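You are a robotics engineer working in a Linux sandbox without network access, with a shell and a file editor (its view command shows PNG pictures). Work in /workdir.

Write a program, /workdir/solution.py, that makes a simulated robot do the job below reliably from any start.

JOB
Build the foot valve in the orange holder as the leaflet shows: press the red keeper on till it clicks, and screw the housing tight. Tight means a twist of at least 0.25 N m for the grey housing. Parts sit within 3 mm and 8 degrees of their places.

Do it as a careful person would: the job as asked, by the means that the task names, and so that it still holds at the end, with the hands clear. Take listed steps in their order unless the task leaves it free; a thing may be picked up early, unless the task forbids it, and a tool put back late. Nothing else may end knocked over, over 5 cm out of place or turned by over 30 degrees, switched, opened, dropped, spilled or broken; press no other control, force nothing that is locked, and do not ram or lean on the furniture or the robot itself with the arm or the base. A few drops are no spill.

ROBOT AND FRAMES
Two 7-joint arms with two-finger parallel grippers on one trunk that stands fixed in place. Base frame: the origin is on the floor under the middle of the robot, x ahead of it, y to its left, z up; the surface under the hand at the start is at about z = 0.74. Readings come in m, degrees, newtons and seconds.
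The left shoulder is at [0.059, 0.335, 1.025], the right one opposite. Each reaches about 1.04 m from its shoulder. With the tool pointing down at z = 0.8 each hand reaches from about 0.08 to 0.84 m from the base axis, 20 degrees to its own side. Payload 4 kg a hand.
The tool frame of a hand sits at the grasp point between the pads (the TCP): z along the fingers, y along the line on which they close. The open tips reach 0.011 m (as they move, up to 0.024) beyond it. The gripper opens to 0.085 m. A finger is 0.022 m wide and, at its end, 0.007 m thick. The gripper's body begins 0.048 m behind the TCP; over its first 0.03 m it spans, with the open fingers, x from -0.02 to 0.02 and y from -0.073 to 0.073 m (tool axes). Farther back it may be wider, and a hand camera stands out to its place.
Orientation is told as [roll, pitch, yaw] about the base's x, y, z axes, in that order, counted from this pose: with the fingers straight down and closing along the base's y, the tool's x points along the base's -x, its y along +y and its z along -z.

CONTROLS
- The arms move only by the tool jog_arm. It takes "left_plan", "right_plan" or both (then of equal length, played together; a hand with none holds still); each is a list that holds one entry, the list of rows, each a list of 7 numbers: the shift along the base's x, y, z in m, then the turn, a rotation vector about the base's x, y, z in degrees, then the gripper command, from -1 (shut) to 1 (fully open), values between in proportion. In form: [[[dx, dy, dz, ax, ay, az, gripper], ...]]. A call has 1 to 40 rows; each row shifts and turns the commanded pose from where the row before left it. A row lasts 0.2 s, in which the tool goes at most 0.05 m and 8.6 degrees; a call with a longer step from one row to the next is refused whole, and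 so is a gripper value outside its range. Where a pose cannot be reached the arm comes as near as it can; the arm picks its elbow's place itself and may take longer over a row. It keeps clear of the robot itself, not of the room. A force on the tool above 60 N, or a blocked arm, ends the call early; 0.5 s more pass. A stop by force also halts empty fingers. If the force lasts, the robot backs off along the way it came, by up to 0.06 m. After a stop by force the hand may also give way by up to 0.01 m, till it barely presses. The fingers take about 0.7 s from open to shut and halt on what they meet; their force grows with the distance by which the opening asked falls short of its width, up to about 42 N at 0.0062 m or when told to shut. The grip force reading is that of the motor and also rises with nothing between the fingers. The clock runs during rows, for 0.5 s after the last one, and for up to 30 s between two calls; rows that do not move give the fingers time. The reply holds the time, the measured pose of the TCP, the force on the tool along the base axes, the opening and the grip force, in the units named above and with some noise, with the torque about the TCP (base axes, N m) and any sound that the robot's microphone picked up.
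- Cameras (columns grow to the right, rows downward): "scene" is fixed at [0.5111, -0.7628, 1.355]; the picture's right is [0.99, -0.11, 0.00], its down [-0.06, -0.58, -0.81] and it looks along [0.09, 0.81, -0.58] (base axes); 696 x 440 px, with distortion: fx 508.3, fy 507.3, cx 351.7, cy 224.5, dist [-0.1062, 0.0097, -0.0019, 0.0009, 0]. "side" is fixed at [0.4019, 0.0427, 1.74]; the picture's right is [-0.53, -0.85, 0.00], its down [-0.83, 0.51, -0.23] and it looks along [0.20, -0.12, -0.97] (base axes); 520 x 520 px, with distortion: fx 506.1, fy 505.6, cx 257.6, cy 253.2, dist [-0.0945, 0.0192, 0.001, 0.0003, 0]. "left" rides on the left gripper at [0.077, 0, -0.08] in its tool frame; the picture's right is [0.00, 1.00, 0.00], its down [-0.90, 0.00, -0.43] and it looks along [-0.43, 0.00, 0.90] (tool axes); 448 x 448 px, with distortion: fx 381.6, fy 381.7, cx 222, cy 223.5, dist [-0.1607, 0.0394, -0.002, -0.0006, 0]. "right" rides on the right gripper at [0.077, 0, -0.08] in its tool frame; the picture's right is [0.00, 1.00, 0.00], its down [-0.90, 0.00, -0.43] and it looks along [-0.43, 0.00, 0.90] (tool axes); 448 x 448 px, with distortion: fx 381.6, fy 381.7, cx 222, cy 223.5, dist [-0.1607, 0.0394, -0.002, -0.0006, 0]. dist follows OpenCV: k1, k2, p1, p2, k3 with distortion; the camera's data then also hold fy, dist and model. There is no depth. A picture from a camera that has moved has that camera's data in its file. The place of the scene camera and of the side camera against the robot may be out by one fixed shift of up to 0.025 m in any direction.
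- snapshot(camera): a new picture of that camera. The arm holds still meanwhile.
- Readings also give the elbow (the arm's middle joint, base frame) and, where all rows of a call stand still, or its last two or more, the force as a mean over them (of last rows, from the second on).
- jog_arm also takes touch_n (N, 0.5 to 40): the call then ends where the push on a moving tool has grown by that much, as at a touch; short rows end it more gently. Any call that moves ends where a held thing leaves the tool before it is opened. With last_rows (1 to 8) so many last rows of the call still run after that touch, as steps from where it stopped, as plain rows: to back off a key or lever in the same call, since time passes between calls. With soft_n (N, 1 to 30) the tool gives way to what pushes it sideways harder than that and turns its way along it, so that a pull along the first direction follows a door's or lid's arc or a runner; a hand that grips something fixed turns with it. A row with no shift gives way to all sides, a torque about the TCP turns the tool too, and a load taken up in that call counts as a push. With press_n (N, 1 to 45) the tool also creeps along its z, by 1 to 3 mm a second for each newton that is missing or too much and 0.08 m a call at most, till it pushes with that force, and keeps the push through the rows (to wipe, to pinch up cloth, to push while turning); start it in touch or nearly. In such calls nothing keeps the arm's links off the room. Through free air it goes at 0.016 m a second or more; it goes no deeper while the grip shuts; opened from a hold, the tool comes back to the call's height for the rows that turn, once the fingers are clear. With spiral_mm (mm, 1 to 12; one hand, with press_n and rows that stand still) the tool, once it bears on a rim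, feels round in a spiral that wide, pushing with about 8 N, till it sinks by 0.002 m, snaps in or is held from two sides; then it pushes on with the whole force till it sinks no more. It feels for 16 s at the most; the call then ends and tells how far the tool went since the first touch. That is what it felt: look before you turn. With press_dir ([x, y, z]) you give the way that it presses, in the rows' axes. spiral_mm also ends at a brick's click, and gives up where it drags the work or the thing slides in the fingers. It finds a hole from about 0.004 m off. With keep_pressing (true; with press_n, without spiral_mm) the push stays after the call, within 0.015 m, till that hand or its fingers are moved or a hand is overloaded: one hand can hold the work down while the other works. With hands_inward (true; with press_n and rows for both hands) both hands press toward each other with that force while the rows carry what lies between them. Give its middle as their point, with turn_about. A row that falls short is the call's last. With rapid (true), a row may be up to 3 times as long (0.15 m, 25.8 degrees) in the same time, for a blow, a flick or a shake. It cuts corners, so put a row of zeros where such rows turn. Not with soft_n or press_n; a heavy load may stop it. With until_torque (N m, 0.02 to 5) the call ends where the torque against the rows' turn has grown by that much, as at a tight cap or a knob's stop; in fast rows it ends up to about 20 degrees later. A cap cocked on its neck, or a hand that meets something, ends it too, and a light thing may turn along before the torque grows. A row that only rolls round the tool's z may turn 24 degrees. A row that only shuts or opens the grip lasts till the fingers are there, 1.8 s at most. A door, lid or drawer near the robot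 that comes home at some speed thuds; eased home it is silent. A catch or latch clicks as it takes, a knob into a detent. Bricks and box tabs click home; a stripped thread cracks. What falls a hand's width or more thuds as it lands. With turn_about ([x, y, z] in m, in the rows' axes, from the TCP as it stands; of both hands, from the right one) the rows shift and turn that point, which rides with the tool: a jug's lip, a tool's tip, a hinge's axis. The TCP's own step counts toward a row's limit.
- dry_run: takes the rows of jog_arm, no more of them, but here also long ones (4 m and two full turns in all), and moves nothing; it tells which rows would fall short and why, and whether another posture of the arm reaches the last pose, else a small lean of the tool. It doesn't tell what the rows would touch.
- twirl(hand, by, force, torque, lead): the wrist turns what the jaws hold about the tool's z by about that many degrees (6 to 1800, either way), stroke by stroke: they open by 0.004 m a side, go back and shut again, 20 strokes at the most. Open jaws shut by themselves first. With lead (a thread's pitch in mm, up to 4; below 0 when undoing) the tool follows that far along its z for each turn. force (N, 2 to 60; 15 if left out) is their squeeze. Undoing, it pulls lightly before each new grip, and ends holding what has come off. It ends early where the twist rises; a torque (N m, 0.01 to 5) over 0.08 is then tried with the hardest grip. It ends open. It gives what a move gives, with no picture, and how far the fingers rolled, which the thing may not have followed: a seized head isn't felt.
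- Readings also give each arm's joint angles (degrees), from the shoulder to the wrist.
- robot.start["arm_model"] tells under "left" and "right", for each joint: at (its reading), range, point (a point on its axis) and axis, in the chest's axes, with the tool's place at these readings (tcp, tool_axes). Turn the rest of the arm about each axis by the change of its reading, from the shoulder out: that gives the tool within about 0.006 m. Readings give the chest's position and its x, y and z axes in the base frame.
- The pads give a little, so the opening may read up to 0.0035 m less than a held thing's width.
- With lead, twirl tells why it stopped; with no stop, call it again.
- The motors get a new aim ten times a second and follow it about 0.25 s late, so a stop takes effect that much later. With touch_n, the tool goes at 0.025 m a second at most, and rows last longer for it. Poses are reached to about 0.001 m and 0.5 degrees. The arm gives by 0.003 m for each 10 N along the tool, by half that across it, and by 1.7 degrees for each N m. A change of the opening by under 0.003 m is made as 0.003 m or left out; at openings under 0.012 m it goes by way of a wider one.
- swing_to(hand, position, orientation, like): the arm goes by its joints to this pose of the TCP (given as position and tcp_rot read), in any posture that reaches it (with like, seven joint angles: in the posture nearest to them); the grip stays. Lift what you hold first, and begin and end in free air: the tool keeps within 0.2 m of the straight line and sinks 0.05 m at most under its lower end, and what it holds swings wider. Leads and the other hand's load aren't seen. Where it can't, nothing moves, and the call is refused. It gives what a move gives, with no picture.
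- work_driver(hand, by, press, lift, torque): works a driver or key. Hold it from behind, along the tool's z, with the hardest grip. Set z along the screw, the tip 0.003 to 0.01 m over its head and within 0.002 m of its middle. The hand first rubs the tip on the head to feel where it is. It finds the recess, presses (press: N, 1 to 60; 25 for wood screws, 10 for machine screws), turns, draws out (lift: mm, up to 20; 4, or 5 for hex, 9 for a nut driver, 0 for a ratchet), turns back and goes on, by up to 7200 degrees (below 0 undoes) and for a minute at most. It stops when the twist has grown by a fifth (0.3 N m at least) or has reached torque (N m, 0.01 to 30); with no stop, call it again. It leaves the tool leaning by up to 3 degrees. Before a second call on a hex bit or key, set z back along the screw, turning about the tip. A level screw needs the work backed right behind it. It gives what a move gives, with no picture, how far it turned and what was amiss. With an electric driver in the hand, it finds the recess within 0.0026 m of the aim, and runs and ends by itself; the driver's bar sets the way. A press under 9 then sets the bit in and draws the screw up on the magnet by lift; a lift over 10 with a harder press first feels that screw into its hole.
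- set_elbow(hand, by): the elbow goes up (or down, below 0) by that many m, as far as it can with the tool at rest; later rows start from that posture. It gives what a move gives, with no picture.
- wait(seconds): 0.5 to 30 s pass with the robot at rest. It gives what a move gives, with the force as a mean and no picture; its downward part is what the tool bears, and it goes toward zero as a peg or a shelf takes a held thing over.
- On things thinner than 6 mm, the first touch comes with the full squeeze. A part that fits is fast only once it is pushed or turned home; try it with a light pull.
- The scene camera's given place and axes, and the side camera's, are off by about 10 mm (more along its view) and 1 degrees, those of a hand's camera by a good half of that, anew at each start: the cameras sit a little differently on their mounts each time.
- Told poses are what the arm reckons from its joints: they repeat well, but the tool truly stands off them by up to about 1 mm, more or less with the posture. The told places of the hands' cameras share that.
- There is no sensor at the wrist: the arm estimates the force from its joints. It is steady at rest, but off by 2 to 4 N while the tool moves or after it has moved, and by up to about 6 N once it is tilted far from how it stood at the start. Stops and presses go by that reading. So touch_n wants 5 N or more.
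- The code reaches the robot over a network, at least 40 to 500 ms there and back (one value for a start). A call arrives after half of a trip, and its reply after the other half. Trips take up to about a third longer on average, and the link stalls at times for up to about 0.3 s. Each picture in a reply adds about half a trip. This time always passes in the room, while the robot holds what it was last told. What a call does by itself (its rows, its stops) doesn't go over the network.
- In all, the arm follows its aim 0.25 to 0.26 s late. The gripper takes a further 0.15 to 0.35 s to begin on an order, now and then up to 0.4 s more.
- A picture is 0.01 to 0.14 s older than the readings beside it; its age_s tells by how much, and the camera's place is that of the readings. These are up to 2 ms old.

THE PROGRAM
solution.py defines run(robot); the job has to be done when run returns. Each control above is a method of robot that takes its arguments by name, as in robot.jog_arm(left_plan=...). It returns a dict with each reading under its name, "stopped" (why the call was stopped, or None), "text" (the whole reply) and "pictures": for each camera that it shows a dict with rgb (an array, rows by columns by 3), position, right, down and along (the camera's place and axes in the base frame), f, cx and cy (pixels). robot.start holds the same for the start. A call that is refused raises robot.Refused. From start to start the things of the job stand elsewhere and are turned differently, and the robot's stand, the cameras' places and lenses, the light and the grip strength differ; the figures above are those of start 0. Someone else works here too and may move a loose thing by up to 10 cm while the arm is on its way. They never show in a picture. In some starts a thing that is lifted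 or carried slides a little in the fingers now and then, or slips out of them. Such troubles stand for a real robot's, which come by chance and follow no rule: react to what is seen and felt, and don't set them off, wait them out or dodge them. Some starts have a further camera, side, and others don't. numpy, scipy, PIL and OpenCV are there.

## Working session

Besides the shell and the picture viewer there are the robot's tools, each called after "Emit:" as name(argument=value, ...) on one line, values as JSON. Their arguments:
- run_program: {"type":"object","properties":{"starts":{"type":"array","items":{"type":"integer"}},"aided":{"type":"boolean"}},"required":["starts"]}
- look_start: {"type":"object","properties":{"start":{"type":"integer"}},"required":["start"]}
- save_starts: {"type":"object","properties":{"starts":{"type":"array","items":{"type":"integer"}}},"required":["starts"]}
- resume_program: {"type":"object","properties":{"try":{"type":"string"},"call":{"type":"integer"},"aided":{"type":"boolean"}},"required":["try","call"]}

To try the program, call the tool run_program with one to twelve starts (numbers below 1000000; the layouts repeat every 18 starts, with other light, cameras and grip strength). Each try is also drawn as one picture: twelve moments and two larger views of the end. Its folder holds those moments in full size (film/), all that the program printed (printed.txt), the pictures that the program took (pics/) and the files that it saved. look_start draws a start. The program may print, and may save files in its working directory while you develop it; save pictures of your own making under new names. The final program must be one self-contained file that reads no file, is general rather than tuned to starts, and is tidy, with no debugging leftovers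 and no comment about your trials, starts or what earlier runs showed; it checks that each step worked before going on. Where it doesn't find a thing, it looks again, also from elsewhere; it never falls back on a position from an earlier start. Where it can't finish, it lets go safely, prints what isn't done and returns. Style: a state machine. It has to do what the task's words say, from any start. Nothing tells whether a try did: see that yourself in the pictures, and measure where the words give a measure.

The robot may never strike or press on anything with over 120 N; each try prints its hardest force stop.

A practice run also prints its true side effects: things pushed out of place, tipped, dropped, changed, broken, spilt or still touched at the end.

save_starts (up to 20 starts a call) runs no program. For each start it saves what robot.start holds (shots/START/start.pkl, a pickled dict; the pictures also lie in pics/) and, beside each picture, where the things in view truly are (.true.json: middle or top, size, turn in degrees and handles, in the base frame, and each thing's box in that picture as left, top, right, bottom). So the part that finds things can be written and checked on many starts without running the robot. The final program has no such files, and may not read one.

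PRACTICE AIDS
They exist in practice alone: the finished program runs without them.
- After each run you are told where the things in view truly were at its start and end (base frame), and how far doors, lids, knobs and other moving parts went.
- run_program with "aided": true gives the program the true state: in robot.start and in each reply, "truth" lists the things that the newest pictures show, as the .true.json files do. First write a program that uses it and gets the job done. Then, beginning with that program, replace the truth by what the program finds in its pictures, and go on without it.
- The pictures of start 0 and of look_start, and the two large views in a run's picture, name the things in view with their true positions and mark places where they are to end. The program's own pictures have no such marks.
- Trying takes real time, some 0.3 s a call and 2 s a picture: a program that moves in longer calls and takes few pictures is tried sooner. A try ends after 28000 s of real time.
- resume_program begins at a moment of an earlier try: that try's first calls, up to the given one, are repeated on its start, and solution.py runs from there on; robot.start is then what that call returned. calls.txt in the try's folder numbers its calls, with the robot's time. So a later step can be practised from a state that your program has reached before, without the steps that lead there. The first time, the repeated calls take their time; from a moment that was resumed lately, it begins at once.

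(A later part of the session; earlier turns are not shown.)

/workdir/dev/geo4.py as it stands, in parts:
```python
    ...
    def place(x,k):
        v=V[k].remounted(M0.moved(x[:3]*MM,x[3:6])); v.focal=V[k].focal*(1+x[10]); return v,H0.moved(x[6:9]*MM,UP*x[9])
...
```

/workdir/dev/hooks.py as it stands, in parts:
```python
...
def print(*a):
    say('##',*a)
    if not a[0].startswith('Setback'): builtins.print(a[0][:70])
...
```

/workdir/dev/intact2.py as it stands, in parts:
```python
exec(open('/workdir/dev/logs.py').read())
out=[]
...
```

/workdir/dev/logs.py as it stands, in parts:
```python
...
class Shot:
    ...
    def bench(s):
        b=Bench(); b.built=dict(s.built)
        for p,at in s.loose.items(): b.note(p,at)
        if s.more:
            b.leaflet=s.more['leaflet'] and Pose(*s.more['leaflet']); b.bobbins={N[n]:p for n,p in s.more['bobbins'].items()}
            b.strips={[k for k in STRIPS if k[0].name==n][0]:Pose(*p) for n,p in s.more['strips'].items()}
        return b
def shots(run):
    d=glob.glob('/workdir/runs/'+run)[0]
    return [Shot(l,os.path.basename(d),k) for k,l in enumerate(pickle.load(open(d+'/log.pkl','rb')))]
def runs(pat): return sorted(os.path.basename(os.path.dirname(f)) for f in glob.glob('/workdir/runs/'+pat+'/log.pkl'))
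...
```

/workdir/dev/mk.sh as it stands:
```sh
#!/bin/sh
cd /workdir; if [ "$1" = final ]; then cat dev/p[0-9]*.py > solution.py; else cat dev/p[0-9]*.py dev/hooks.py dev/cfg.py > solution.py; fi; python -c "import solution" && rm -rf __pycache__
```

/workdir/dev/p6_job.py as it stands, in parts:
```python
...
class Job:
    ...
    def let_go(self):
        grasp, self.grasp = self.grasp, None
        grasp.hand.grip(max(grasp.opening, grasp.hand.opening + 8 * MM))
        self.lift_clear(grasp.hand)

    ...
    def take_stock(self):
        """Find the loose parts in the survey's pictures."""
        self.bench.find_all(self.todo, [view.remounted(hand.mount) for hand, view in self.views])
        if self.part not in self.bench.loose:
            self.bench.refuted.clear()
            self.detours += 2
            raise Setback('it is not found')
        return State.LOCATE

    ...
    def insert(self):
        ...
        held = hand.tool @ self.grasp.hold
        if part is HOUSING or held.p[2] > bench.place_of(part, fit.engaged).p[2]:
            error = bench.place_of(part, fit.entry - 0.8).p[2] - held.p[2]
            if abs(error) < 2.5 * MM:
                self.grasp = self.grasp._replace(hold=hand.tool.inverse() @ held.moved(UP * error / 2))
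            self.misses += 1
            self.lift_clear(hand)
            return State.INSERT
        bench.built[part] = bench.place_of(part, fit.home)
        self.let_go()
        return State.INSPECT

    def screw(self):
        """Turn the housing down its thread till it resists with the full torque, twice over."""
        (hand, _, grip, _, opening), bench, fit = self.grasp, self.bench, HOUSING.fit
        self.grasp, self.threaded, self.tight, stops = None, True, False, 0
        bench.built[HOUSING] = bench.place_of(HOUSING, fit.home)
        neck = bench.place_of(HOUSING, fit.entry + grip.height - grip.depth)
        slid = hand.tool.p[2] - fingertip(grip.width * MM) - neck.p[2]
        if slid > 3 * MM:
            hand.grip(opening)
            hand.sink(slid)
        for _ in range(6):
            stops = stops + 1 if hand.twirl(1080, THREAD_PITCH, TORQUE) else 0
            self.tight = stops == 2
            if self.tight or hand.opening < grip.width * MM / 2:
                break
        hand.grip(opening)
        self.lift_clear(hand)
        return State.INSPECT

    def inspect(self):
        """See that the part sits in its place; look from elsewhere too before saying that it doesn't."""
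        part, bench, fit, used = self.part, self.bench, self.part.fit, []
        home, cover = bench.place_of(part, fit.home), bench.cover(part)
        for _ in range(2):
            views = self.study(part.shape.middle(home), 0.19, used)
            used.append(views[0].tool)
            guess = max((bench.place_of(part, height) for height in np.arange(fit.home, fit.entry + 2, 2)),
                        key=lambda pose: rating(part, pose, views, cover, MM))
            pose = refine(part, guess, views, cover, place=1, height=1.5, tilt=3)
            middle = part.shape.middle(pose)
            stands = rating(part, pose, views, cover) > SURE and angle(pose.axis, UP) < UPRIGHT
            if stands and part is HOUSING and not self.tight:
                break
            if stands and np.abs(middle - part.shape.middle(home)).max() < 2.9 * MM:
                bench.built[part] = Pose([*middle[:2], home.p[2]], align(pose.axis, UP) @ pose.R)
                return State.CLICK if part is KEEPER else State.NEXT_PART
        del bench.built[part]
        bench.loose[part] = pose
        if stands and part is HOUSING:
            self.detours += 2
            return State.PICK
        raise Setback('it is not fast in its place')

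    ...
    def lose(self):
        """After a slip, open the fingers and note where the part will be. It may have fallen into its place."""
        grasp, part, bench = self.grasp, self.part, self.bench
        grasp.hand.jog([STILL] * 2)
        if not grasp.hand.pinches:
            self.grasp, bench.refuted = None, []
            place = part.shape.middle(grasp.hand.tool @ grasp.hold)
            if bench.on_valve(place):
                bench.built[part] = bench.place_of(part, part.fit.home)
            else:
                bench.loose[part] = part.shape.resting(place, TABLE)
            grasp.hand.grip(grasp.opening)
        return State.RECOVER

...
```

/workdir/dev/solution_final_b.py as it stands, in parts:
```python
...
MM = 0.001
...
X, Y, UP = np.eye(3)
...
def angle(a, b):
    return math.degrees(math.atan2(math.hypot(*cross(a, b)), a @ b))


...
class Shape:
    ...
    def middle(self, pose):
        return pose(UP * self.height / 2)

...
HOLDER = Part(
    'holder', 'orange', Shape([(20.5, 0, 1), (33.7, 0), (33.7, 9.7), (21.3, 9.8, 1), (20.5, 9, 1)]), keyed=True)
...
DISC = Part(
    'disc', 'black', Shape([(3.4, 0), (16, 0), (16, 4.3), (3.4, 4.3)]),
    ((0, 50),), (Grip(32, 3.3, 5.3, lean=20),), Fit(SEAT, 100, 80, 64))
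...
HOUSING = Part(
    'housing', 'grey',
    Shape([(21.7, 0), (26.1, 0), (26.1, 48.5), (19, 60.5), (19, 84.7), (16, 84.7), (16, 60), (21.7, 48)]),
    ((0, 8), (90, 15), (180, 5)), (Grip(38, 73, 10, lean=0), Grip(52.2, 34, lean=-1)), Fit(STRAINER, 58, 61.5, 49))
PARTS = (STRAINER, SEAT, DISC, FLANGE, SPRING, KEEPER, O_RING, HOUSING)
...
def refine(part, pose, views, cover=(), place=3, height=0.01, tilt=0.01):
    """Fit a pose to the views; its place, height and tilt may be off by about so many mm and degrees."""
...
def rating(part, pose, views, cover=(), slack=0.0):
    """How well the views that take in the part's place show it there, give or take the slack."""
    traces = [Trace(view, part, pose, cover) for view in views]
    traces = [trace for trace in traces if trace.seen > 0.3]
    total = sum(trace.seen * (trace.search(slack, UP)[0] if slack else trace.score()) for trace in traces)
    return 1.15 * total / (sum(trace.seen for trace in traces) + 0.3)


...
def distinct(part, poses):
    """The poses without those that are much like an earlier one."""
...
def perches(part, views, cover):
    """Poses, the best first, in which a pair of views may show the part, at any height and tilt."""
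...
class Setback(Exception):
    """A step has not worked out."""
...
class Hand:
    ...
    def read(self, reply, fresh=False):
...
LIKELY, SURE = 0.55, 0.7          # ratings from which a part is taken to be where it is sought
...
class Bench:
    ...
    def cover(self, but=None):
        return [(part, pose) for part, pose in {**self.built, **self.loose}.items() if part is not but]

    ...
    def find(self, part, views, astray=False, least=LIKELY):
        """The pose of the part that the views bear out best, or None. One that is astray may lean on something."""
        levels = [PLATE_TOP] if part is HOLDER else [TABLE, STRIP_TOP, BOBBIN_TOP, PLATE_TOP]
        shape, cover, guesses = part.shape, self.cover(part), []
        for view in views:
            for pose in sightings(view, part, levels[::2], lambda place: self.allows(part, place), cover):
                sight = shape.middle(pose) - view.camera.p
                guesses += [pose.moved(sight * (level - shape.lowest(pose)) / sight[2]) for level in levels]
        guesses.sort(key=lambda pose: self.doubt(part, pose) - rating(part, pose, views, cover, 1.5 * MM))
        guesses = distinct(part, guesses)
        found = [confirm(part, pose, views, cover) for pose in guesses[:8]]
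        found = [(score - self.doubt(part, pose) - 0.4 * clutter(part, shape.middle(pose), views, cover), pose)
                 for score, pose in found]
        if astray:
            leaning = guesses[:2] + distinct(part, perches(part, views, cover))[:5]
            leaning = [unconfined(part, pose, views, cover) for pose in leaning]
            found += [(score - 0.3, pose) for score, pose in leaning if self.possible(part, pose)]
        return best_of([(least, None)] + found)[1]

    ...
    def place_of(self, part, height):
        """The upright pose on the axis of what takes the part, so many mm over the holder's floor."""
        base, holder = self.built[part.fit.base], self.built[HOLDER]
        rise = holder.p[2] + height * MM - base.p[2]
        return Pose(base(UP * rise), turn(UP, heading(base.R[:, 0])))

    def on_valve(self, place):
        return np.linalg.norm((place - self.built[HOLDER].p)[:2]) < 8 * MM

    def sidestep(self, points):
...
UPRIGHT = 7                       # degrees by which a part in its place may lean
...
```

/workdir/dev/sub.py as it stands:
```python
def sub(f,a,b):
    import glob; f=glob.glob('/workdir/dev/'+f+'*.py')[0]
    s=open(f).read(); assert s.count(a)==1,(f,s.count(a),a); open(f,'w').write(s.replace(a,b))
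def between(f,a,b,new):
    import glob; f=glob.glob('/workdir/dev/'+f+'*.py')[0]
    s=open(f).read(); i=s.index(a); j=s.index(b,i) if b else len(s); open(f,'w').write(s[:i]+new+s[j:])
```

```bash
cd /workdir && for r in 401 408; do echo == $r; awk '/^o-ring\/PICK/{f=1} /^o-ring\/INSPECT/{f=0} f' runs/051_start$r/trace.txt | sed 's/      grip /g/; s/ yaw /y/' | cut -c1-130 | tr '\n' ';' | cut -c1-1700; echo; done; echo == 406;  awk '/^o-ring\/INSERT/{f=1} /^housing/{f=0} f' runs/051_start406/trace.txt | grep -v "  grip" | cut -c1-150
```

```text
== 401
o-ring/PICK call 362 t 604 cpu 73;    plan left w 49.6  open 68 [180.  -0.  -0.] phi 0;    sink False went 16.6 of 16.6 side [-0.2  0.2]  F [-0.6 -0.8  0.9];g46.1 49.6 7.0y165;g46.1 48.6 5.5y170;g46.1 48.3 4.4y175;g46.1 49.3 7.1y180;g46.1 49.6 8.4y185;g46.1 49.6 9.4y190;g46.1 48.3 4.5y175;g47.9 48.3 0.2y175;g47.8 48.3 0.2y175;g47.7 48.3 0.1y175;g47.6 48.3 2.0y175;g47.7 48.3 0.1y175;g47.6 48.3 1.6y175;g47.7 48.3 0.2y175;g47.6 48.3 0.1y175;g47.5 48.0 2.1y175;g47.6 48.0 0.0y175;g47.5 48.0 0.0y175;g47.4 48.0 2.0y175;g47.5 48.0 0.1y175;g47.4 48.0 1.6y175;    closed 67.8 force 0.1 calls 50;## Setback with the o-ring: the fingers get no hold on it;o-ring/RECOVER call 418 t 696 cpu 74;o-ring/LOCATE call 420 t 700 cpu 74;    find #80 o-ring ('1.29', [678.0, 228.0, 761.0], 0) err [ 0.1  0.  -0.1] tilt 0/0;o-ring/PICK call 426 t 704 cpu 77;    plan left w 49.6  open 68 [210.  -0.  -0.] phi 0;    sink False went 16.8 of 16.6 side [ 0.4 -0.4]  F [-2.9 -0.5  3.4];g46.1 49.6 9.5y195;g46.1 48.6 6.5y200;g46.1 48.0 7.1y205;g46.1 49.3 7.0y210;g46.1 49.6 9.5y215;g46.1 49.6 9.5y220;g46.1 48.0 4.3y205;g47.6 48.0 0.5y205;    closed 48.0 force 0.5 calls 23;    in-hand #82 1.22 [-0.2 -0.2 -0.2] [-0.1 -1.1 -0. ] err [-0.5 -0.3  0.3] tilt 1/0;o-ring/INSERT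 call 458 t 754 cpu 79;    in-hand #83 1.29 [ 0.  -0.1  0. ] [ 0.2  0.3 -0. ] err [-0.6  0.6 -0.2] tilt 0/1;    refine #83 strainer 1.25 moved [ 0.3 -0.  -0. ] at [ 0.1 -0.  -0. ] tilt 0.0 err [-0.3  0.2 -0.2] tilt 0/0;    sink False went 16.1 of 16.6 side [-0.3 -0.3] bottom 54.5 F [-0.2 -1.9  3.8];    sink True went -0.4 of 11.0 side [-0.  -0.2] bottom 54.4 F [-1.  -0.8  3.7];

== 408
o-ring/PICK call 268 t 425 cpu 49;    plan left w 49.6  open 68 [180.   0.  -0.] phi 0;    sink False went 16.9 of 16.6 side [-0.8  0.6]  F [1.3 0.7 0.9];g46.1 49.2 10.3y165;g46.1 48.9 7.3y170;g46.1 48.3 7.7y175;g46.1 49.2 10.0y180;g46.1 49.5 12.3y185;g46.1 49.5 12.8y190;g46.1 48.3 5.5y175;g47.9 48.3 0.6y175;    closed 48.3 force 0.6 calls 23;    in-hand #63 0.12 [-0.6  0.1 -0.5] [0.  0.1 0. ] err [ 0.2 -0.2 31.1] tilt 0/0;## Setback with the o-ring: it is not between the fingers;o-ring/LOSE call 301 t 477 cpu 50;o-ring/RECOVER call 303 t 480 cpu 50;o-ring/LOCATE call 305 t 484 cpu 50;    find #65 o-ring ('1.32', [663.0, 300.0, 761.0], 0) err [ 0.2 -0.5 -0.1] tilt 0/0;o-ring/PICK call 311 t 488 cpu 53;    plan left w 49.6  open 68 [210.   0.  -0.] phi 0;    sink False went 17.0 of 16.6 side [ 0.2 -0.2]  F [-0.8  0.3  1.5];g46.1 49.5 10.6y195;g46.1 48.9 7.8y200;g46.1 48.0 7.7y205;g46.1 48.9 7.6y210;g46.1 49.5 10.2y215;g46.1 49.5 12.1y220;g46.1 48.0 5.0y205;g47.6 48.0 0.1y205;g47.5 48.0 0.1y205;g47.4 48.0 2.8y205;g47.5 48.0 0.3y205;    closed 48.0 force 0.3 calls 29;    in-hand #67 1.21 [-0.3  0.2 -0.3] [-0.  -0.7 -0. ] err [ 1.1 -0.2  0.8] tilt 1/0;o-ring/INSERT call 349 t 553 cpu 55;    in-hand #68 1.31 [0. 0. 0.] [-0.   0.2 -0. ] err [ 0.2 -0.7  0.2] tilt 0/1;    refine #68 strainer 1.22 moved [ 0.3 -0.1  0. ] at [ 0.3 -0.3  0. ] tilt 0.0 err [ 0.5 -0.6 -0.2] tilt 0/0;    sink False went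 15.4 of 16.6 side [ 0.2 -1.2] bottom 55.2 F [-0.1  0.2  5.6];    sink True went -1.2 of 11.0 side [ 0.1 -1.4] bottom 55.2 F [0.7 0.3 4.4];

== 406
o-ring/INSERT call 300 t 477 cpu 50
    in-hand #64 1.33 [0. 0. 0.] [-0. -0.  0.] err [0.  0.6 0.2] tilt 0/1
    refine #64 strainer 1.22 moved [ 0.3 -0.3  0. ] at [ 0.4 -0.1  0. ] tilt 0.0 err [ 0.4  0.4 -0.3] tilt 0/0
    sink False went 15.1 of 17.0 side [-0.  -0.6] bottom 55.8 F [-1.   0.7  2.4]
    sink True went -1.7 of 11.0 side [-0.2 -0.6] bottom 55.6 F [-0.8  0.9  1.2]
o-ring/INSPECT call 309 t 499 cpu 51
    refine #66 o-ring 0.59 moved [-0.3  0.2 -0.3] at [-0.1  0.5 53.7] tilt 2.2 err [1.8 0.9 0.6] tilt 2/17
    refine #68 o-ring 1.23 moved [-1.5 -0.2  4.8] at [-0.9  0.  52.9] tilt 15.4 err [ 0.6  0.5 -0.3] tilt 15/17
## Setback with the o-ring: it is not fast in its place
o-ring/RECOVER call 321 t 512 cpu 52
o-ring/LOCATE call 321 t 512 cpu 52
    find #70 o-ring ('1.23', [616.0, 50.0, 805.0], 17) err [0.1 0.5 0.4] tilt 17/17
o-ring/PICK call 327 t 516 cpu 55
    plan left w 49.6  open 68 [163.8 -16.6  -4.4] phi 0
    sink False went 28.1 of 28.1 side [-0.4 -0. ]  F [-1.6 -0.1  0.8]
    closed 48.8 force 0.4 calls 25
    in-hand #72 0.06 [ 0.1 -0.1  0.1] [-0.  0.  0.] err [-2.  -0.2 93.9] tilt 17/0
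## Setback with the o-ring: it is not between the fingers
o-ring/LOSE call 362 t 596 cpu 75
o-ring/RECOVER call 364 t 600 cpu 75
o-ring/INSPECT call 364 t 600 cpu 75
    refine #74 o-ring 1.12 moved [ 1.   1.3 -0.7] at [ 1.1  1.6 45.3] tilt 1.7 err [ 0.1  1.  -0.8] tilt 2/0
o-ring/NEXT_PART call 370 t 604 cpu 75
```

```bash
cd /workdir && sh dev/mk.sh
```

```text
(no output)
```

Emit:
run_program(starts=[410,411,412,413,414,415,416,417,418,419,420,421], aided=true)

```text
start 410: the program ran to its end; ended at 1077 s after 606 calls; force stops 0; side effects: none; picture: runs/052_start410/film.png
truly, at the start (base frame, m): blue strainer middle [0.513, 0.297, 0.769], turned -125.0 degrees; stemmed seat middle [0.75, 0.109, 0.764], turned 78.0 degrees; rubber disc middle [0.712, 0.229, 0.761], turned -93.0 degrees; brass flange middle [0.615, 0.015, 0.764], turned -120.0 degrees; steel spring middle [0.758, 0.054, 0.747], turned -96.0 degrees; black o-ring middle [0.716, 0.303, 0.761], turned -93.0 degrees; red keeper middle [0.559, -0.08, 0.764], turned -120.0 degrees; grey housing middle [0.751, -0.04, 0.766], turned -117.0 degrees; long bobbin strip middle [0.587, -0.033, 0.751], turned -120.0 degrees; short bobbin strip middle [0.714, 0.266, 0.751], turned -93.0 degrees
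truly, at the end (base frame, m): blue strainer middle [0.618, 0.15, 0.779], turned -151.0 degrees; stemmed seat middle [0.619, 0.15, 0.826], turned 86.0 degrees; rubber disc middle [0.712, 0.229, 0.761], turned -93.0 degrees; brass flange middle [0.615, 0.015, 0.764], turned -120.0 degrees; steel spring middle [0.758, 0.054, 0.747], turned -96.0 degrees; black o-ring middle [0.716, 0.303, 0.761], turned -93.0 degrees; red keeper middle [0.559, -0.08, 0.764], turned -120.0 degrees; grey housing middle [0.751, -0.04, 0.766], turned -117.0 degrees
Not done: seat, disc, flange, spring, keeper, o-ring, housing

start 411: the program ran to its end; ended at 807 s after 391 calls; force stops 0; side effects: none; picture: runs/052_start411/film.png
truly, at the start (base frame, m): blue strainer middle [0.502, 0.276, 0.769], turned -74.0 degrees; stemmed seat middle [0.53, -0.021, 0.764], turned 165.0 degrees; rubber disc middle [0.712, 0.159, 0.761], turned -66.0 degrees; brass flange middle [0.608, -0.009, 0.764], turned -92.0 degrees; steel spring middle [0.643, -0.26, 0.747], turned -31.0 degrees; black o-ring middle [0.682, 0.228, 0.761], turned -66.0 degrees; red keeper middle [0.605, -0.119, 0.764], turned -92.0 degrees; grey housing middle [0.75, -0.181, 0.766], turned 124.0 degrees; short bobbin strip middle [0.697, 0.193, 0.751], turned -66.0 degrees; long bobbin strip middle [0.606, -0.064, 0.751], turned -92.0 degrees; foot valve leaflet middle [0.9, 0.138, 0.873], turned -83.0 degrees
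truly, at the end (base frame, m): blue strainer middle [0.618, 0.1, 0.779], turned -89.0 degrees; stemmed seat middle [0.618, 0.101, 0.826], turned 165.0 degrees; rubber disc middle [0.618, 0.101, 0.816], turned -70.0 degrees; brass flange middle [0.618, 0.101, 0.824], turned -91.0 degrees; black o-ring middle [0.618, 0.101, 0.798], turned -65.0 degrees; red keeper middle [0.618, 0.101, 0.85], turned -92.0 degrees; grey housing middle [0.618, 0.1, 0.842], turned -71.0 degrees
The foot valve is built: the keeper has clicked and the housing is tig

start 412: the program ran to its end; ended at 818 s after 403 calls; force stops 0; side effects: none; picture: runs/052_start412/film.png
truly, at the start (base frame, m): blue strainer middle [0.484, 0.056, 0.769], turned 69.0 degrees; stemmed seat middle [0.398, -0.154, 0.764], turned -42.0 degrees; rubber disc middle [0.615, 0.187, 0.761], turned -86.0 degrees; brass flange middle [0.668, -0.105, 0.764], turned -90.0 degrees; steel spring middle [0.73, -0.174, 0.747], turned 52.0 degrees; black o-ring middle [0.61, 0.261, 0.761], turned -86.0 degrees; red keeper middle [0.669, -0.215, 0.764], turned -90.0 degrees; grey housing middle [0.49, -0.055, 0.766], turned 77.0 degrees; long bobbin strip middle [0.668, -0.16, 0.751], turned -90.0 degrees; short bobbin strip middle [0.613, 0.224, 0.751], turned -86.0 degrees
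truly, at the end (base frame, m): blue strainer middle [0.618, 0.0, 0.779], turned 90.0 degrees; stemmed seat middle [0.618, 0.001, 0.826], turned -42.0 degrees; rubber disc middle [0.618, 0.0, 0.816], turned -88.0 degrees; brass flange middle [0.618, 0.001, 0.824], turned -91.0 degrees; steel spring middle [0.619, 0.001, 0.836], turned 50.0 degrees; black o-ring middle [0.619, 0.0, 0.798], turned -87.0 degrees; red keeper middle [0.618, 0.001, 0.85], turned -83.0 degrees; grey housing middle [0.618, 0.0, 0.842], turned -177.0 degrees; short bobbin strip middle [0.613, 0.224, 0.751], turned -86.0 degrees
The foot valve is built: the keeper has clicked and the housing is tig

start 413: the program ran to its end; ended at 758 s after 384 calls; force stops 0; side effects: none; picture: runs/052_start413/film.png
truly, at the start (base frame, m): blue strainer middle [0.459, 0.117, 0.769], turned -23.0 degrees; stemmed seat middle [0.725, 0.0, 0.764], turned 36.0 degrees; rubber disc middle [0.61, 0.228, 0.761], turned -98.0 degrees; brass flange middle [0.65, -0.037, 0.764], turned -95.0 degrees; steel spring middle [0.741, 0.084, 0.747], turned 83.0 degrees; black o-ring middle [0.621, 0.303, 0.761], turned -98.0 degrees; red keeper middle [0.641, -0.147, 0.764], turned -95.0 degrees; grey housing middle [0.468, -0.04, 0.766], turned 29.0 degrees; long bobbin strip middle [0.645, -0.092, 0.751], turned -95.0 degrees; short bobbin strip middle [0.616, 0.265, 0.751], turned -98.0 degrees
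truly, at the end (base frame, m): blue strainer middle [0.618, 0.1, 0.779], turned -33.0 degrees; stemmed seat middle [0.618, 0.1, 0.826], turned 26.0 degrees; rubber disc middle [0.618, 0.099, 0.816], turned -103.0 degrees; brass flange middle [0.618, 0.099, 0.824], turned -101.0 degrees; steel spring middle [0.619, 0.1, 0.836], turned 54.0 degrees; black o-ring middle [0.619, 0.1, 0.798], turned -90.0 degrees; red keeper middle [0.618, 0.1, 0.85], turned -83.0 degrees; grey housing middle [0.618, 0.1, 0.842], turned 169.0 degrees; short bobbin strip middle [0.616, 0.265, 0.751], turned -98.0 degrees
The foot valve is built: the keeper has clicked and the housing is tig

start 414: the program ran to its end; ended at 1008 s after 556 calls; force stops 0; side effects: none; picture: runs/052_start414/film.png
truly, at the start (base frame, m): blue strainer middle [0.503, -0.02, 0.769], turned 80.0 degrees; stemmed seat middle [0.798, -0.114, 0.764], turned 73.0 degrees; rubber disc middle [0.592, 0.196, 0.761], turned -88.0 degrees; brass flange middle [0.718, 0.003, 0.764], turned -89.0 degrees; steel spring middle [0.613, -0.216, 0.747], turned -152.0 degrees; black o-ring middle [0.59, 0.271, 0.761], turned -88.0 degrees; red keeper middle [0.719, -0.107, 0.764], turned -89.0 degrees; grey housing middle [0.758, -0.338, 0.766], turned 47.0 degrees; short bobbin strip middle [0.591, 0.234, 0.751], turned -88.0 degrees; long bobbin strip middle [0.719, -0.052, 0.751], turned -89.0 degrees
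truly, at the end (base frame, m): blue strainer middle [0.618, 0.05, 0.779], turned 90.0 degrees; stemmed seat middle [0.618, 0.05, 0.826], turned 60.0 degrees; rubber disc middle [0.617, 0.05, 0.816], turned -96.0 degrees; brass flange middle [0.617, 0.05, 0.824], turned -96.0 degrees; steel spring middle [0.617, 0.049, 0.836], turned -158.0 degrees; black o-ring middle [0.618, 0.05, 0.798], turned -91.0 degrees; red keeper middle [0.618, 0.05, 0.85], turned -103.0 degrees; grey housing middle [0.618, 0.05, 0.842], turned -23.0 degrees; short bobbin strip middle [0.591, 0.234, 0.751], turned -88.0 degrees
The foot valve is built: the keeper has clicked and the housing is tig

start 415: the program ran to its end; ended at 1231 s after 541 calls; force stops 0; side effects: none; picture: runs/052_start415/film.png
truly, at the start (base frame, m): blue strainer middle [0.39, -0.079, 0.769], turned 180.0 degrees; stemmed seat middle [0.686, -0.154, 0.764], turned -43.0 degrees; rubber disc middle [0.55, 0.13, 0.761], turned -76.0 degrees; brass flange middle [0.608, -0.124, 0.764], turned -106.0 degrees; steel spring middle [0.457, -0.271, 0.747], turned 78.0 degrees; black o-ring middle [0.532, 0.202, 0.761], turned -76.0 degrees; red keeper middle [0.578, -0.23, 0.764], turned -106.0 degrees; grey housing middle [0.41, -0.375, 0.766], turned -41.0 degrees; short bobbin strip middle [0.541, 0.166, 0.751], turned -76.0 degrees; long bobbin strip middle [0.593, -0.177, 0.751], turned -106.0 degrees; foot valve leaflet middle [0.83, -0.042, 0.873], turned -92.0 degrees
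truly, at the end (base frame, m): blue strainer middle [0.518, -0.05, 0.779], turned 151.0 degrees; stemmed seat middle [0.518, -0.05, 0.826], turned -41.0 degrees; rubber disc middle [0.518, -0.051, 0.816], turned -76.0 degrees; brass flange middle [0.518, -0.05, 0.824], turned -106.0 degrees; steel spring middle [0.519, -0.051, 0.836], turned 80.0 degrees; black o-ring middle [0.519, -0.05, 0.798], turned -74.0 degrees; red keeper middle [0.518, -0.05, 0.85], turned -104.0 degrees; grey housing middle [0.518, -0.05, 0.842], turned 43.0 degrees; short bobbin strip middle [0.541, 0.166, 0.751], turned -76.0 degrees
The foot valve is built: the keeper has clicked and the housing is tig

start 416: the program ran to its end; ended at 732 s after 394 calls; force stops 0; side effects: none; picture: runs/052_start416/film.png
truly, at the start (base frame, m): blue strainer middle [0.667, 0.15, 0.769], turned 146.0 degrees; stemmed seat middle [0.346, -0.003, 0.764], turned -121.0 degrees; rubber disc middle [0.493, 0.186, 0.761], turned -108.0 degrees; brass flange middle [0.635, -0.049, 0.764], turned -64.0 degrees; steel spring middle [0.545, -0.06, 0.747], turned -175.0 degrees; black o-ring middle [0.517, 0.258, 0.761], turned -108.0 degrees; red keeper middle [0.683, -0.148, 0.764], turned -64.0 degrees; grey housing middle [0.492, -0.211, 0.766], turned 118.0 degrees; short bobbin strip middle [0.505, 0.222, 0.751], turned -108.0 degrees; long bobbin strip middle [0.659, -0.099, 0.751], turned -64.0 degrees
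truly, at the end (base frame, m): blue strainer middle [0.517, 0.05, 0.779], turned 150.0 degrees; stemmed seat middle [0.517, 0.05, 0.826], turned -127.0 degrees; rubber disc middle [0.518, 0.05, 0.816], turned -110.0 degrees; brass flange middle [0.518, 0.05, 0.824], turned -63.0 degrees; black o-ring middle [0.517, 0.05, 0.798], turned -112.0 degrees; red keeper middle [0.517, 0.05, 0.85], turned -69.0 degrees; grey housing middle [0.517, 0.05, 0.842], turned -73.0 degrees; short bobbin strip middle [0.505, 0.222, 0.751], turned -108.0 degrees
The foot valve is built: the keeper has clicked and the housing is tig

start 417: the program ran to its end; ended at 823 s after 397 calls; force stops 0; side effects: none; picture: runs/052_start417/film.png
truly, at the start (base frame, m): blue strainer middle [0.586, 0.196, 0.769], turned -28.0 degrees; stemmed seat middle [0.503, -0.214, 0.764], turned 127.0 degrees; rubber disc middle [0.694, 0.212, 0.761], turned -93.0 degrees; brass flange middle [0.65, -0.085, 0.764], turned -127.0 degrees; steel spring middle [0.615, -0.278, 0.747], turned 53.0 degrees; black o-ring middle [0.698, 0.287, 0.761], turned -93.0 degrees; red keeper middle [0.584, -0.173, 0.764], turned -127.0 degrees; grey housing middle [0.441, -0.075, 0.766], turned -173.0 degrees; short bobbin strip middle [0.696, 0.249, 0.751], turned -93.0 degrees; long bobbin strip middle [0.617, -0.129, 0.751], turned -127.0 degrees
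truly, at the end (base frame, m): blue strainer middle [0.568, 0.05, 0.779], turned -29.0 degrees; stemmed seat middle [0.567, 0.05, 0.826], turned 120.0 degrees; rubber disc middle [0.567, 0.05, 0.816], turned -98.0 degrees; brass flange middle [0.567, 0.05, 0.824], turned -133.0 degrees; steel spring middle [0.568, 0.051, 0.836], turned 47.0 degrees; black o-ring middle [0.568, 0.05, 0.798], turned -93.0 degrees; red keeper middle [0.567, 0.05, 0.85], turned -130.0 degrees; grey housing middle [0.568, 0.05, 0.842], turned 52.0 degrees
The foot valve is built: the keeper has clicked and the housing is tig

start 418: the program ran to its end; ended at 800 s after 434 calls; force stops 0; side effects: none; picture: runs/052_start418/film.png
truly, at the start (base frame, m): blue strainer middle [0.732, -0.026, 0.769], turned -24.0 degrees; stemmed seat middle [0.572, -0.444, 0.764], turned -112.0 degrees; rubber disc middle [0.646, 0.075, 0.761], turned -80.0 degrees; brass flange middle [0.673, -0.202, 0.764], turned -96.0 degrees; steel spring middle [0.568, 0.091, 0.747], turned 66.0 degrees; black o-ring middle [0.633, 0.148, 0.761], turned -80.0 degrees; red keeper middle [0.662, -0.312, 0.764], turned -96.0 degrees; grey housing middle [0.398, -0.164, 0.766], turned 64.0 degrees; short bobbin strip middle [0.64, 0.112, 0.751], turned -80.0 degrees; long bobbin strip middle [0.667, -0.257, 0.751], turned -96.0 degrees
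truly, at the end (base frame, m): blue strainer middle [0.618, -0.05, 0.779], turned -30.0 degrees; stemmed seat middle [0.618, -0.05, 0.826], turned -113.0 degrees; rubber disc middle [0.619, -0.049, 0.816], turned 39.0 degrees; brass flange middle [0.618, -0.049, 0.824], turned -96.0 degrees; steel spring middle [0.619, -0.049, 0.836], turned 66.0 degrees; black o-ring middle [0.618, -0.051, 0.798], turned -81.0 degrees; red keeper middle [0.618, -0.05, 0.85], turned -98.0 degrees; grey housing middle [0.618, -0.05, 0.842], turned -164.0 degrees
The foot valve is built: the keeper has clicked and the housing is tig

start 419: the program ran to its end; ended at 720 s after 389 calls; force stops 0; side effects: none; picture: runs/052_start419/film.png
truly, at the start (base frame, m): blue strainer middle [0.684, 0.029, 0.769], turned 108.0 degrees; stemmed seat middle [0.57, -0.15, 0.764], turned -118.0 degrees; rubber disc middle [0.634, 0.168, 0.761], turned -126.0 degrees; brass flange middle [0.646, -0.056, 0.764], turned -71.0 degrees; steel spring middle [0.697, -0.126, 0.755], turned 106.0 degrees; black o-ring middle [0.678, 0.228, 0.761], turned -126.0 degrees; red keeper middle [0.682, -0.159, 0.764], turned -71.0 degrees; grey housing middle [0.43, -0.033, 0.766], turned -151.0 degrees; short bobbin strip middle [0.656, 0.198, 0.751], turned -126.0 degrees; long bobbin strip middle [0.664, -0.107, 0.751], turned -71.0 degrees
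truly, at the end (base frame, m): blue strainer middle [0.568, 0.05, 0.779], turned 91.0 degrees; stemmed seat middle [0.567, 0.05, 0.826], turned -120.0 degrees; rubber disc middle [0.567, 0.05, 0.816], turned -127.0 degrees; brass flange middle [0.567, 0.05, 0.824], turned -71.0 degrees; steel spring middle [0.566, 0.05, 0.836], turned 104.0 degrees; black o-ring middle [0.567, 0.05, 0.798], turned -122.0 degrees; red keeper middle [0.567, 0.05, 0.85], turned -71.0 degrees; grey housing middle [0.568, 0.05, 0.842], turned 49.0 degrees
The foot valve is built: the keeper has clicked and the housing is tig

start 420: the program ran to its end; ended at 759 s after 390 calls; force stops 0; side effects: none; picture: runs/052_start420/film.png
truly, at the start (base frame, m): blue strainer middle [0.58, -0.014, 0.769], turned 107.0 degrees; stemmed seat middle [0.683, -0.259, 0.764], turned 1.0 degrees; rubber disc middle [0.721, 0.243, 0.761], turned -103.0 degrees; brass flange middle [0.708, -0.059, 0.764], turned -103.0 degrees; steel spring middle [0.837, 0.119, 0.747], turned 81.0 degrees; black o-ring middle [0.738, 0.316, 0.761], turned -103.0 degrees; red keeper middle [0.684, -0.166, 0.764], turned -103.0 degrees; grey housing middle [0.849, -0.009, 0.766], turned -89.0 degrees; long bobbin strip middle [0.696, -0.112, 0.751], turned -103.0 degrees; short bobbin strip middle [0.73, 0.279, 0.751], turned -103.0 degrees
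truly, at the end (base frame, m): blue strainer middle [0.668, 0.05, 0.779], turned 91.0 degrees; stemmed seat middle [0.668, 0.05, 0.826], turned 29.0 degrees; rubber disc middle [0.668, 0.049, 0.816], turned -29.0 degrees; brass flange middle [0.668, 0.049, 0.824], turned -73.0 degrees; steel spring middle [0.667, 0.05, 0.836], turned 79.0 degrees; black o-ring middle [0.668, 0.05, 0.798], turned -112.0 degrees; red keeper middle [0.668, 0.05, 0.85], turned -74.0 degrees; grey housing middle [0.668, 0.05, 0.842], turned 116.0 degrees
The foot valve is built: the keeper has clicked and the housing is tig

start 421: the program ran to its end; ended at 733 s after 385 calls; force stops 0; side effects: none; picture: runs/052_start421/film.png
truly, at the start (base frame, m): blue strainer middle [0.595, 0.093, 0.769], turned 93.0 degrees; stemmed seat middle [0.635, -0.422, 0.764], turned 99.0 degrees; rubber disc middle [0.579, 0.186, 0.761], turned -113.0 degrees; brass flange middle [0.595, -0.139, 0.764], turned -68.0 degrees; steel spring middle [0.539, -0.324, 0.747], turned -146.0 degrees; black o-ring middle [0.608, 0.255, 0.761], turned -113.0 degrees; red keeper middle [0.636, -0.241, 0.764], turned -68.0 degrees; grey housing middle [0.479, -0.171, 0.766], turned -71.0 degrees; short bobbin strip middle [0.594, 0.22, 0.751], turned -113.0 degrees; long bobbin strip middle [0.615, -0.19, 0.751], turned -68.0 degrees
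truly, at the end (base frame, m): blue strainer middle [0.518, 0.0, 0.779], turned 89.0 degrees; stemmed seat middle [0.519, 0.0, 0.826], turned 95.0 degrees; rubber disc middle [0.519, 0.0, 0.816], turned -114.0 degrees; brass flange middle [0.518, 0.0, 0.824], turned -69.0 degrees; steel spring middle [0.519, 0.0, 0.836], turned -148.0 degrees; black o-ring middle [0.519, 0.0, 0.798], turned -115.0 degrees; red keeper middle [0.518, 0.0, 0.85], turned -70.0 degrees; grey housing middle [0.518, 0.0, 0.842], turned 82.0 degrees; short bobbin strip middle [0.594, 0.22, 0.751], turned -113.0 degrees
The foot valve is built: the keeper has clicked and the housing is tig
```

```bash
cd /workdir && python dev/sum.py '052_start41[0458]' | cut -c1-520; awk '/^seat\/INSERT/{f=1} f' runs/052_start410/trace.txt | head -24 | cut -c1-140; grep holder runs/052_start410/trace.txt | head -2
```

```text
052_start410 t 1040 | stra: SV CAL TS L P (l40.6 0/0 φ0) <is not where was> L P (l40.6 0/0 φ0) I v | seat: L P (l6 -10/0 φ10) I <slipped from fingers> L none [e37 t174/0] [e7 t30/0] <is not where seemed to be> L SV TS <is not found> L SV TS <is not found> L SV TS <is not found> L SV TS <is not found> L SV TS <is not found> L SV TS <is not found> L SV TS <is not found> F !!## Not done: seat, disc, flange, spring, keeper, o-ring, hou
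052_start414 t 1002 | disc: L P (l32 0/0 φ0) I I v | hous: L [e0 t90/90] P (r52.2 25/30 φ65) <is not where was> L [e1 t90/90] [e1 t90/90] P (r52.2 -10/0 φ100) I SD L [e1 t90/90] P (r52.2 35/0 φ55) I SD L P (l38 0/0 φ0) I <slipped from fingers> L none none <is not where seemed to be> L SV TS L [e1 t90/90] P (r52.2 35/0 φ55) I SD L P (l38 0/0 φ0) I SC v
052_start415 t 1222 | flan: L P (r13.8 0/0 φ0) I <slipped from fingers> L P (r13.8 0/0 φ0) I v | o-ri: L P (l49.6 0/0 φ0) I v <is not fast in its place> L [e2 t13/14] P (r49.6 -44/6 φ55) <is not between fingers> v | hous: L [e1 t90/90] P (r52.2 35/0 φ55) <slipped from fingers> L [e1 t90/90] P (r52.2 -45/0 φ45) I SD L P (l38 0/0 φ0) I <slipped from fingers> L none [e1 t90/90] [e1 t90/90] P (r52.2 35/0 φ55) I SD L P (r38 0/0 φ0) I SC v
052_start418 t 793 | disc: L P (l32 0/0 φ0) I I v | spri: L P (r12 0/0 φ0) <is not where was> L none P (l12 0/0 φ0) I v | hous: L [e1 t90/90] P (l52.2 35/0 φ55) I SD L P (r38 0/0 φ0) I SC v
seat/INSERT call 128 t 255 cpu 43
    stop: stopped in row 11 (left hand): the held thing left the tool; the commanded pose is now the measured one @ [583.9 149.7 880.7]
## Setback with the seat: it slipped from the fingers
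seat/LOSE call 130 t 259 cpu 43
seat/RECOVER call 132 t 262 cpu 43
seat/LOCATE call 132 t 262 cpu 43
    find #35 seat None true [619. 150. 826.] 0
    find #37 seat ('1.31', [618.0, 151.0, 826.0], 1) err [-1.2  0.7 -0.1] tilt 1/0
    find #39 seat ('1.14', [616.0, 153.0, 789.0], 174) err [ -3.2   3.  -37. ] tilt 174/0
    find #41 seat ('1.25', [619.0, 143.0, 822.0], 30) err [-0.1 -7.3 -3.8] tilt 30/0
## Setback with the seat: it is not where it seemed to be
seat/RECOVER call 156 t 300 cpu 62
seat/LOCATE call 156 t 300 cpu 62
seat/SURVEY call 156 t 300 cpu 62
    swing
    swing
seat/TAKE_STOCK call 218 t 385 cpu 63
    find #59 keeper ('0.92', [560.0, -79.0, 764.0], 0) 
    find #59 flange ('1.10', [608.0, 18.0, 764.0], 0) 
    find #59 housing ('1.09', [751.0, -40.0, 766.0], 90) 
    find #59 seat None 
    find #59 disc ('1.41', [712.0, 229.0, 761.0], 0) 
    find #59 o-ring ('1.23', [715.0, 304.0, 761.0], 0) 
    find #59 spring None 
    holder [617.7 150.6 750. ] [ 1.  -2.   4.   0.2 -0.1  0. ] [-1.2  7.5 -4.3 -0.1 -0.  -2.1]
    refine #27 holder 1.41 moved [-0.5  0.   0. ] at [-0.5  0.   0. ] tilt 0.0 
```

```bash
cd /workdir && cat > /tmp/fp.py <<'E'
exec(open('/workdir/dev/logs.py').read())
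import collections
res=collections.defaultdict(list)
def judge(b,part,views):
    fit=part.fit; home,cover=b.place_of(part,fit.home),b.cover(part)
    guess=max((b.place_of(part,h) for h in np.arange(fit.home,fit.entry+2,2)),key=lambda p:rating(part,p,views,cover,MM))
    pose=refine(part,guess,views,cover,place=1,height=1.5,tilt=3)
    near=np.abs(part.shape.middle(pose)-part.shape.middle(home)).max()<2.9*MM and angle(pose.axis,UP)<UPRIGHT
    return rating(part,pose,views,cover),near,rating(part,refine(part,home,views,cover,place=1,height=1.5,tilt=3),views,cover)
for r in runs(sys.argv[1]):
    S=shots(r); last={}
    for s in S:
        if s.state=='INSPECT': last.setdefault(s.part,[]).append(s)
    for part,ss in last.items():
        if ss[-1] is S[-1] and part is not HOUSING: continue
        b=ss[-1].bench(); views=[s.view for s in ss[-2:]]
        res[part.name,'there'].append(judge(b,part,views))
        if part is not HOUSING:
            nxt=PARTS[PARTS.index(part)+1]; b.loose.pop(nxt,None); res[nxt.name,'absent'].append(judge(b,nxt,views))
for k in sorted(res):
    a=np.array(res[k],float); print(k,len(a),'score %.2f..%.2f'%(a[:,0].min(),a[:,0].max()),'at home %.2f..%.2f'%(a[:,2].min(),a[:,2].max()),'accepted',int(((a[:,0]>SURE)&(a[:,1]>0)).sum()))
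E
(timeout 570 python /tmp/fp.py '051*' > /tmp/a.txt &  timeout 570 python /tmp/fp.py '052*' > /tmp/b.txt; wait); paste /tmp/a.txt <(cut -d')' -f2 /tmp/b.txt)
```

```text
('disc', 'absent') 12 score 0.40..0.64 at home 0.47..0.64 accepted 0	 11 score 0.50..0.60 at home 0.50..0.60 accepted 0
('disc', 'there') 12 score 1.33..1.42 at home 1.33..1.42 accepted 12	 11 score 1.28..1.44 at home 1.28..1.44 accepted 11
('flange', 'absent') 12 score 0.19..0.27 at home 0.19..0.27 accepted 0	 11 score 0.17..0.26 at home 0.17..0.26 accepted 0
('flange', 'there') 12 score 1.40..1.72 at home 1.40..1.72 accepted 12	 11 score 1.57..1.70 at home 1.56..1.70 accepted 11
('housing', 'absent') 12 score 0.15..0.23 at home 0.15..0.23 accepted 0	 11 score 0.08..0.34 at home 0.08..0.34 accepted 0
('housing', 'there') 12 score 1.24..1.41 at home 1.24..1.41 accepted 12	 11 score 1.16..1.34 at home 1.16..1.34 accepted 11
('keeper', 'absent') 12 score 0.12..0.32 at home 0.11..0.32 accepted 0	 11 score 0.09..0.30 at home 0.09..0.30 accepted 0
('keeper', 'there') 12 score 1.46..1.59 at home 1.46..1.59 accepted 12	 11 score 1.20..1.58 at home 1.20..1.58 accepted 11
('o-ring', 'absent') 12 score 0.35..0.44 at home 0.36..0.44 accepted 0	 11 score 0.32..0.43 at home 0.32..0.43 accepted 0
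('o-ring', 'there') 12 score 1.04..1.16 at home 1.04..1.16 accepted 12	 11 score 1.05..1.18 at home 1.05..1.18 accepted 11
('seat', 'absent') 12 score 0.25..0.45 at home 0.25..0.39 accepted 0	 12 score 0.25..0.35 at home 0.25..0.35 accepted 0
('seat', 'there') 12 score 1.36..1.49 at home 1.37..1.49 accepted 12	 11 score 1.27..1.59 at home 1.27..1.59 accepted 11
('spring', 'absent') 12 score 0.17..0.51 at home 0.11..0.44 accepted 0	 11 score 0.20..0.39 at home 0.07..0.35 accepted 0
('spring', 'there') 12 score 0.90..1.43 at home 0.90..1.51 accepted 12	 11 score 0.98..1.47 at home 0.98..1.47 accepted 11
('strainer', 'there') 12 score 1.71..1.81 at home 1.71..1.81 accepted 12	 12 score 1.46..1.79 at home 1.46..1.79 accepted 12
```

```bash
cd /workdir && python - <<'E'
exec(open('dev/sub.py').read())
sub('p5','''    def on_valve(self, place):
        return np.linalg.norm((place - self.built[HOLDER].p)[:2]) < 8 * MM
''','''    def presume_built(self, part):
        self.built[part] = self.place_of(part, part.fit.home)

    def on_valve(self, place, within=8 * MM):
        return np.linalg.norm((place - self.built[HOLDER].p)[:2]) < within
''')
sub('p6','''        """Find the loose parts in the survey's pictures."""''','''        """Find the loose parts in the survey's pictures. One that is nowhere else may have fallen into its place."""''')
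sub('p6','''            self.detours += 2
            raise Setback('it is not found')''','''            self.bench.presume_built(self.part)
            self.detours += 1
            raise Setback('it is not found')''')
sub('p6','''        bench.built[part] = bench.place_of(part, fit.home)
        self.let_go()''','''        bench.presume_built(part)
        self.let_go()''')
sub('p6',"        bench.built[HOUSING] = bench.place_of(HOUSING, fit.home)\n","        bench.presume_built(HOUSING)\n")
sub('p6','''            if bench.on_valve(place):
                bench.built[part] = bench.place_of(part, part.fit.home)
''','''            if bench.on_valve(place, within=0.06):
                bench.presume_built(part)
''')
sub('p6','''        home, cover = bench.place_of(part, fit.home), bench.cover(part)
''','''        home, cover = bench.place_of(part, fit.home), bench.cover(part)
        least = SURE + 0.25 * (part is DISC)      # the bare seat has much the disc's outline
''')
sub('p6',"stands = rating(part, pose, views, cover) > SURE and","stands = rating(part, pose, views, cover) > least and")
E
grep -n "self.tight" dev/p6_job.py; sed -n '/def inspect/,/def click/p' dev/p6_job.py
```

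```text
42:        self.threaded, self.tight = False, False
379:        self.grasp, self.threaded, self.tight, stops = None, True, False, 0
388:            self.tight = stops == 2
389:            if self.tight or hand.opening < grip.width * MM / 2:
408:            if stands and part is HOUSING and not self.tight:
    def inspect(self):
        """See that the part sits in its place; look from elsewhere too before saying that it doesn't."""
        part, bench, fit, used = self.part, self.bench, self.part.fit, []
        home, cover = bench.place_of(part, fit.home), bench.cover(part)
        least = SURE + 0.25 * (part is DISC)      # the bare seat has much the disc's outline
        for _ in range(2):
            views = self.study(part.shape.middle(home), 0.19, used)
            used.append(views[0].tool)
            guess = max((bench.place_of(part, height) for height in np.arange(fit.home, fit.entry + 2, 2)),
                        key=lambda pose: rating(part, pose, views, cover, MM))
            pose = refine(part, guess, views, cover, place=1, height=1.5, tilt=3)
            middle = part.shape.middle(pose)
            stands = rating(part, pose, views, cover) > least and angle(pose.axis, UP) < UPRIGHT
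            if stands and part is HOUSING and not self.tight:
                break
            if stands and np.abs(middle - part.shape.middle(home)).max() < 2.9 * MM:
                bench.built[part] = Pose([*middle[:2], home.p[2]], align(pose.axis, UP) @ pose.R)
                return State.CLICK if part is KEEPER else State.NEXT_PART
        del bench.built[part]
        bench.loose[part] = pose
        if stands and part is HOUSING:
            self.detours += 2
            return State.PICK
        raise Setback('it is not fast in its place')

    def click(self):
```

```bash
cd /workdir && echo "RESUME=('052_start410',41); UPTO='disc'" > dev/cfg.py && sh dev/mk.sh && awk 'length>120{print FILENAME": "FNR}' dev/p[0-9]*.py
```

```text
(no output)
```

Emit:
resume_program(try="052_start410", call=156, aided=true)

```text
start 410: the program ran to its end; ended at 533 s after 130 calls; force stops 0; side effects: none; picture: runs/053_start410/film.png
truly, at the start (base frame, m): blue strainer middle [0.513, 0.297, 0.769], turned -125.0 degrees; stemmed seat middle [0.75, 0.109, 0.764], turned 78.0 degrees; rubber disc middle [0.712, 0.229, 0.761], turned -93.0 degrees; brass flange middle [0.615, 0.015, 0.764], turned -120.0 degrees; steel spring middle [0.758, 0.054, 0.747], turned -96.0 degrees; black o-ring middle [0.716, 0.303, 0.761], turned -93.0 degrees; red keeper middle [0.559, -0.08, 0.764], turned -120.0 degrees; grey housing middle [0.751, -0.04, 0.766], turned -117.0 degrees; long bobbin strip middle [0.587, -0.033, 0.751], turned -120.0 degrees; short bobbin strip middle [0.714, 0.266, 0.751], turned -93.0 degrees
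truly, at the end (base frame, m): blue strainer middle [0.618, 0.15, 0.779], turned -151.0 degrees; stemmed seat middle [0.619, 0.15, 0.826], turned 86.0 degrees; rubber disc middle [0.619, 0.149, 0.816], turned -92.0 degrees; brass flange middle [0.615, 0.015, 0.764], turned -120.0 degrees; steel spring middle [0.758, 0.054, 0.747], turned -96.0 degrees; black o-ring middle [0.716, 0.303, 0.761], turned -93.0 degrees; red keeper middle [0.559, -0.08, 0.764], turned -120.0 degrees; grey housing middle [0.751, -0.04, 0.766], turned -117.0 degrees
The foot valve is built: the keeper has clicked and the housing is tig
```

```bash
cd /workdir && python dev/sum.py '053*' | cut -c1-600; grep -A8 "^seat/INSPECT" runs/053*/trace.txt | cut -c1-150 | head -20
```

```text
053_start410 t 526 | seat: L [e8 t33/0] [e38 t178/0] [e8 t33/0] [e37 t177/0] <is not where seemed to be> L SV TS <is not found> v
seat/INSPECT call 87 t 436 cpu 73
    refine #28 seat 1.31 moved [0.6 0.  0.6] at [ 0.2 -0.7 52.6] tilt 0.6 err [-1.   0.2  0.4] tilt 1/0
seat/NEXT_PART call 95 t 478 cpu 73
disc/LOCATE call 95 t 478 cpu 73
    find #30 disc ('1.48', [711.0, 229.0, 761.0], 0) err [-0.6 -0.1  0.1] tilt 0/0
disc/PICK call 101 t 484 cpu 74
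    plan left w 32  open 50 [195.  -0.  -0.] phi 0
    sink False went 11.8 of 11.9 side [ 0.4 -0. ]  F [-0.1  0.3  2.2]
    closed 32.1 force 12.7 calls 1
```

```bash
cd /workdir && python - <<'E'
exec(open('dev/sub.py').read())
sub('p5','''            leaning = guesses[:2] + distinct(part, perches(part, views, cover))[:5]
''','''            leaning = guesses[:2] + distinct(part, perches(part, views, cover))[:5]
            leaning.append(self.place_of(part, part.fit.home))
''')
E
echo "DROPS0={p.name:.4 for p in PARTS}; SEED=5" > dev/cfg.py && sh dev/mk.sh
```

```text
(no output)
```

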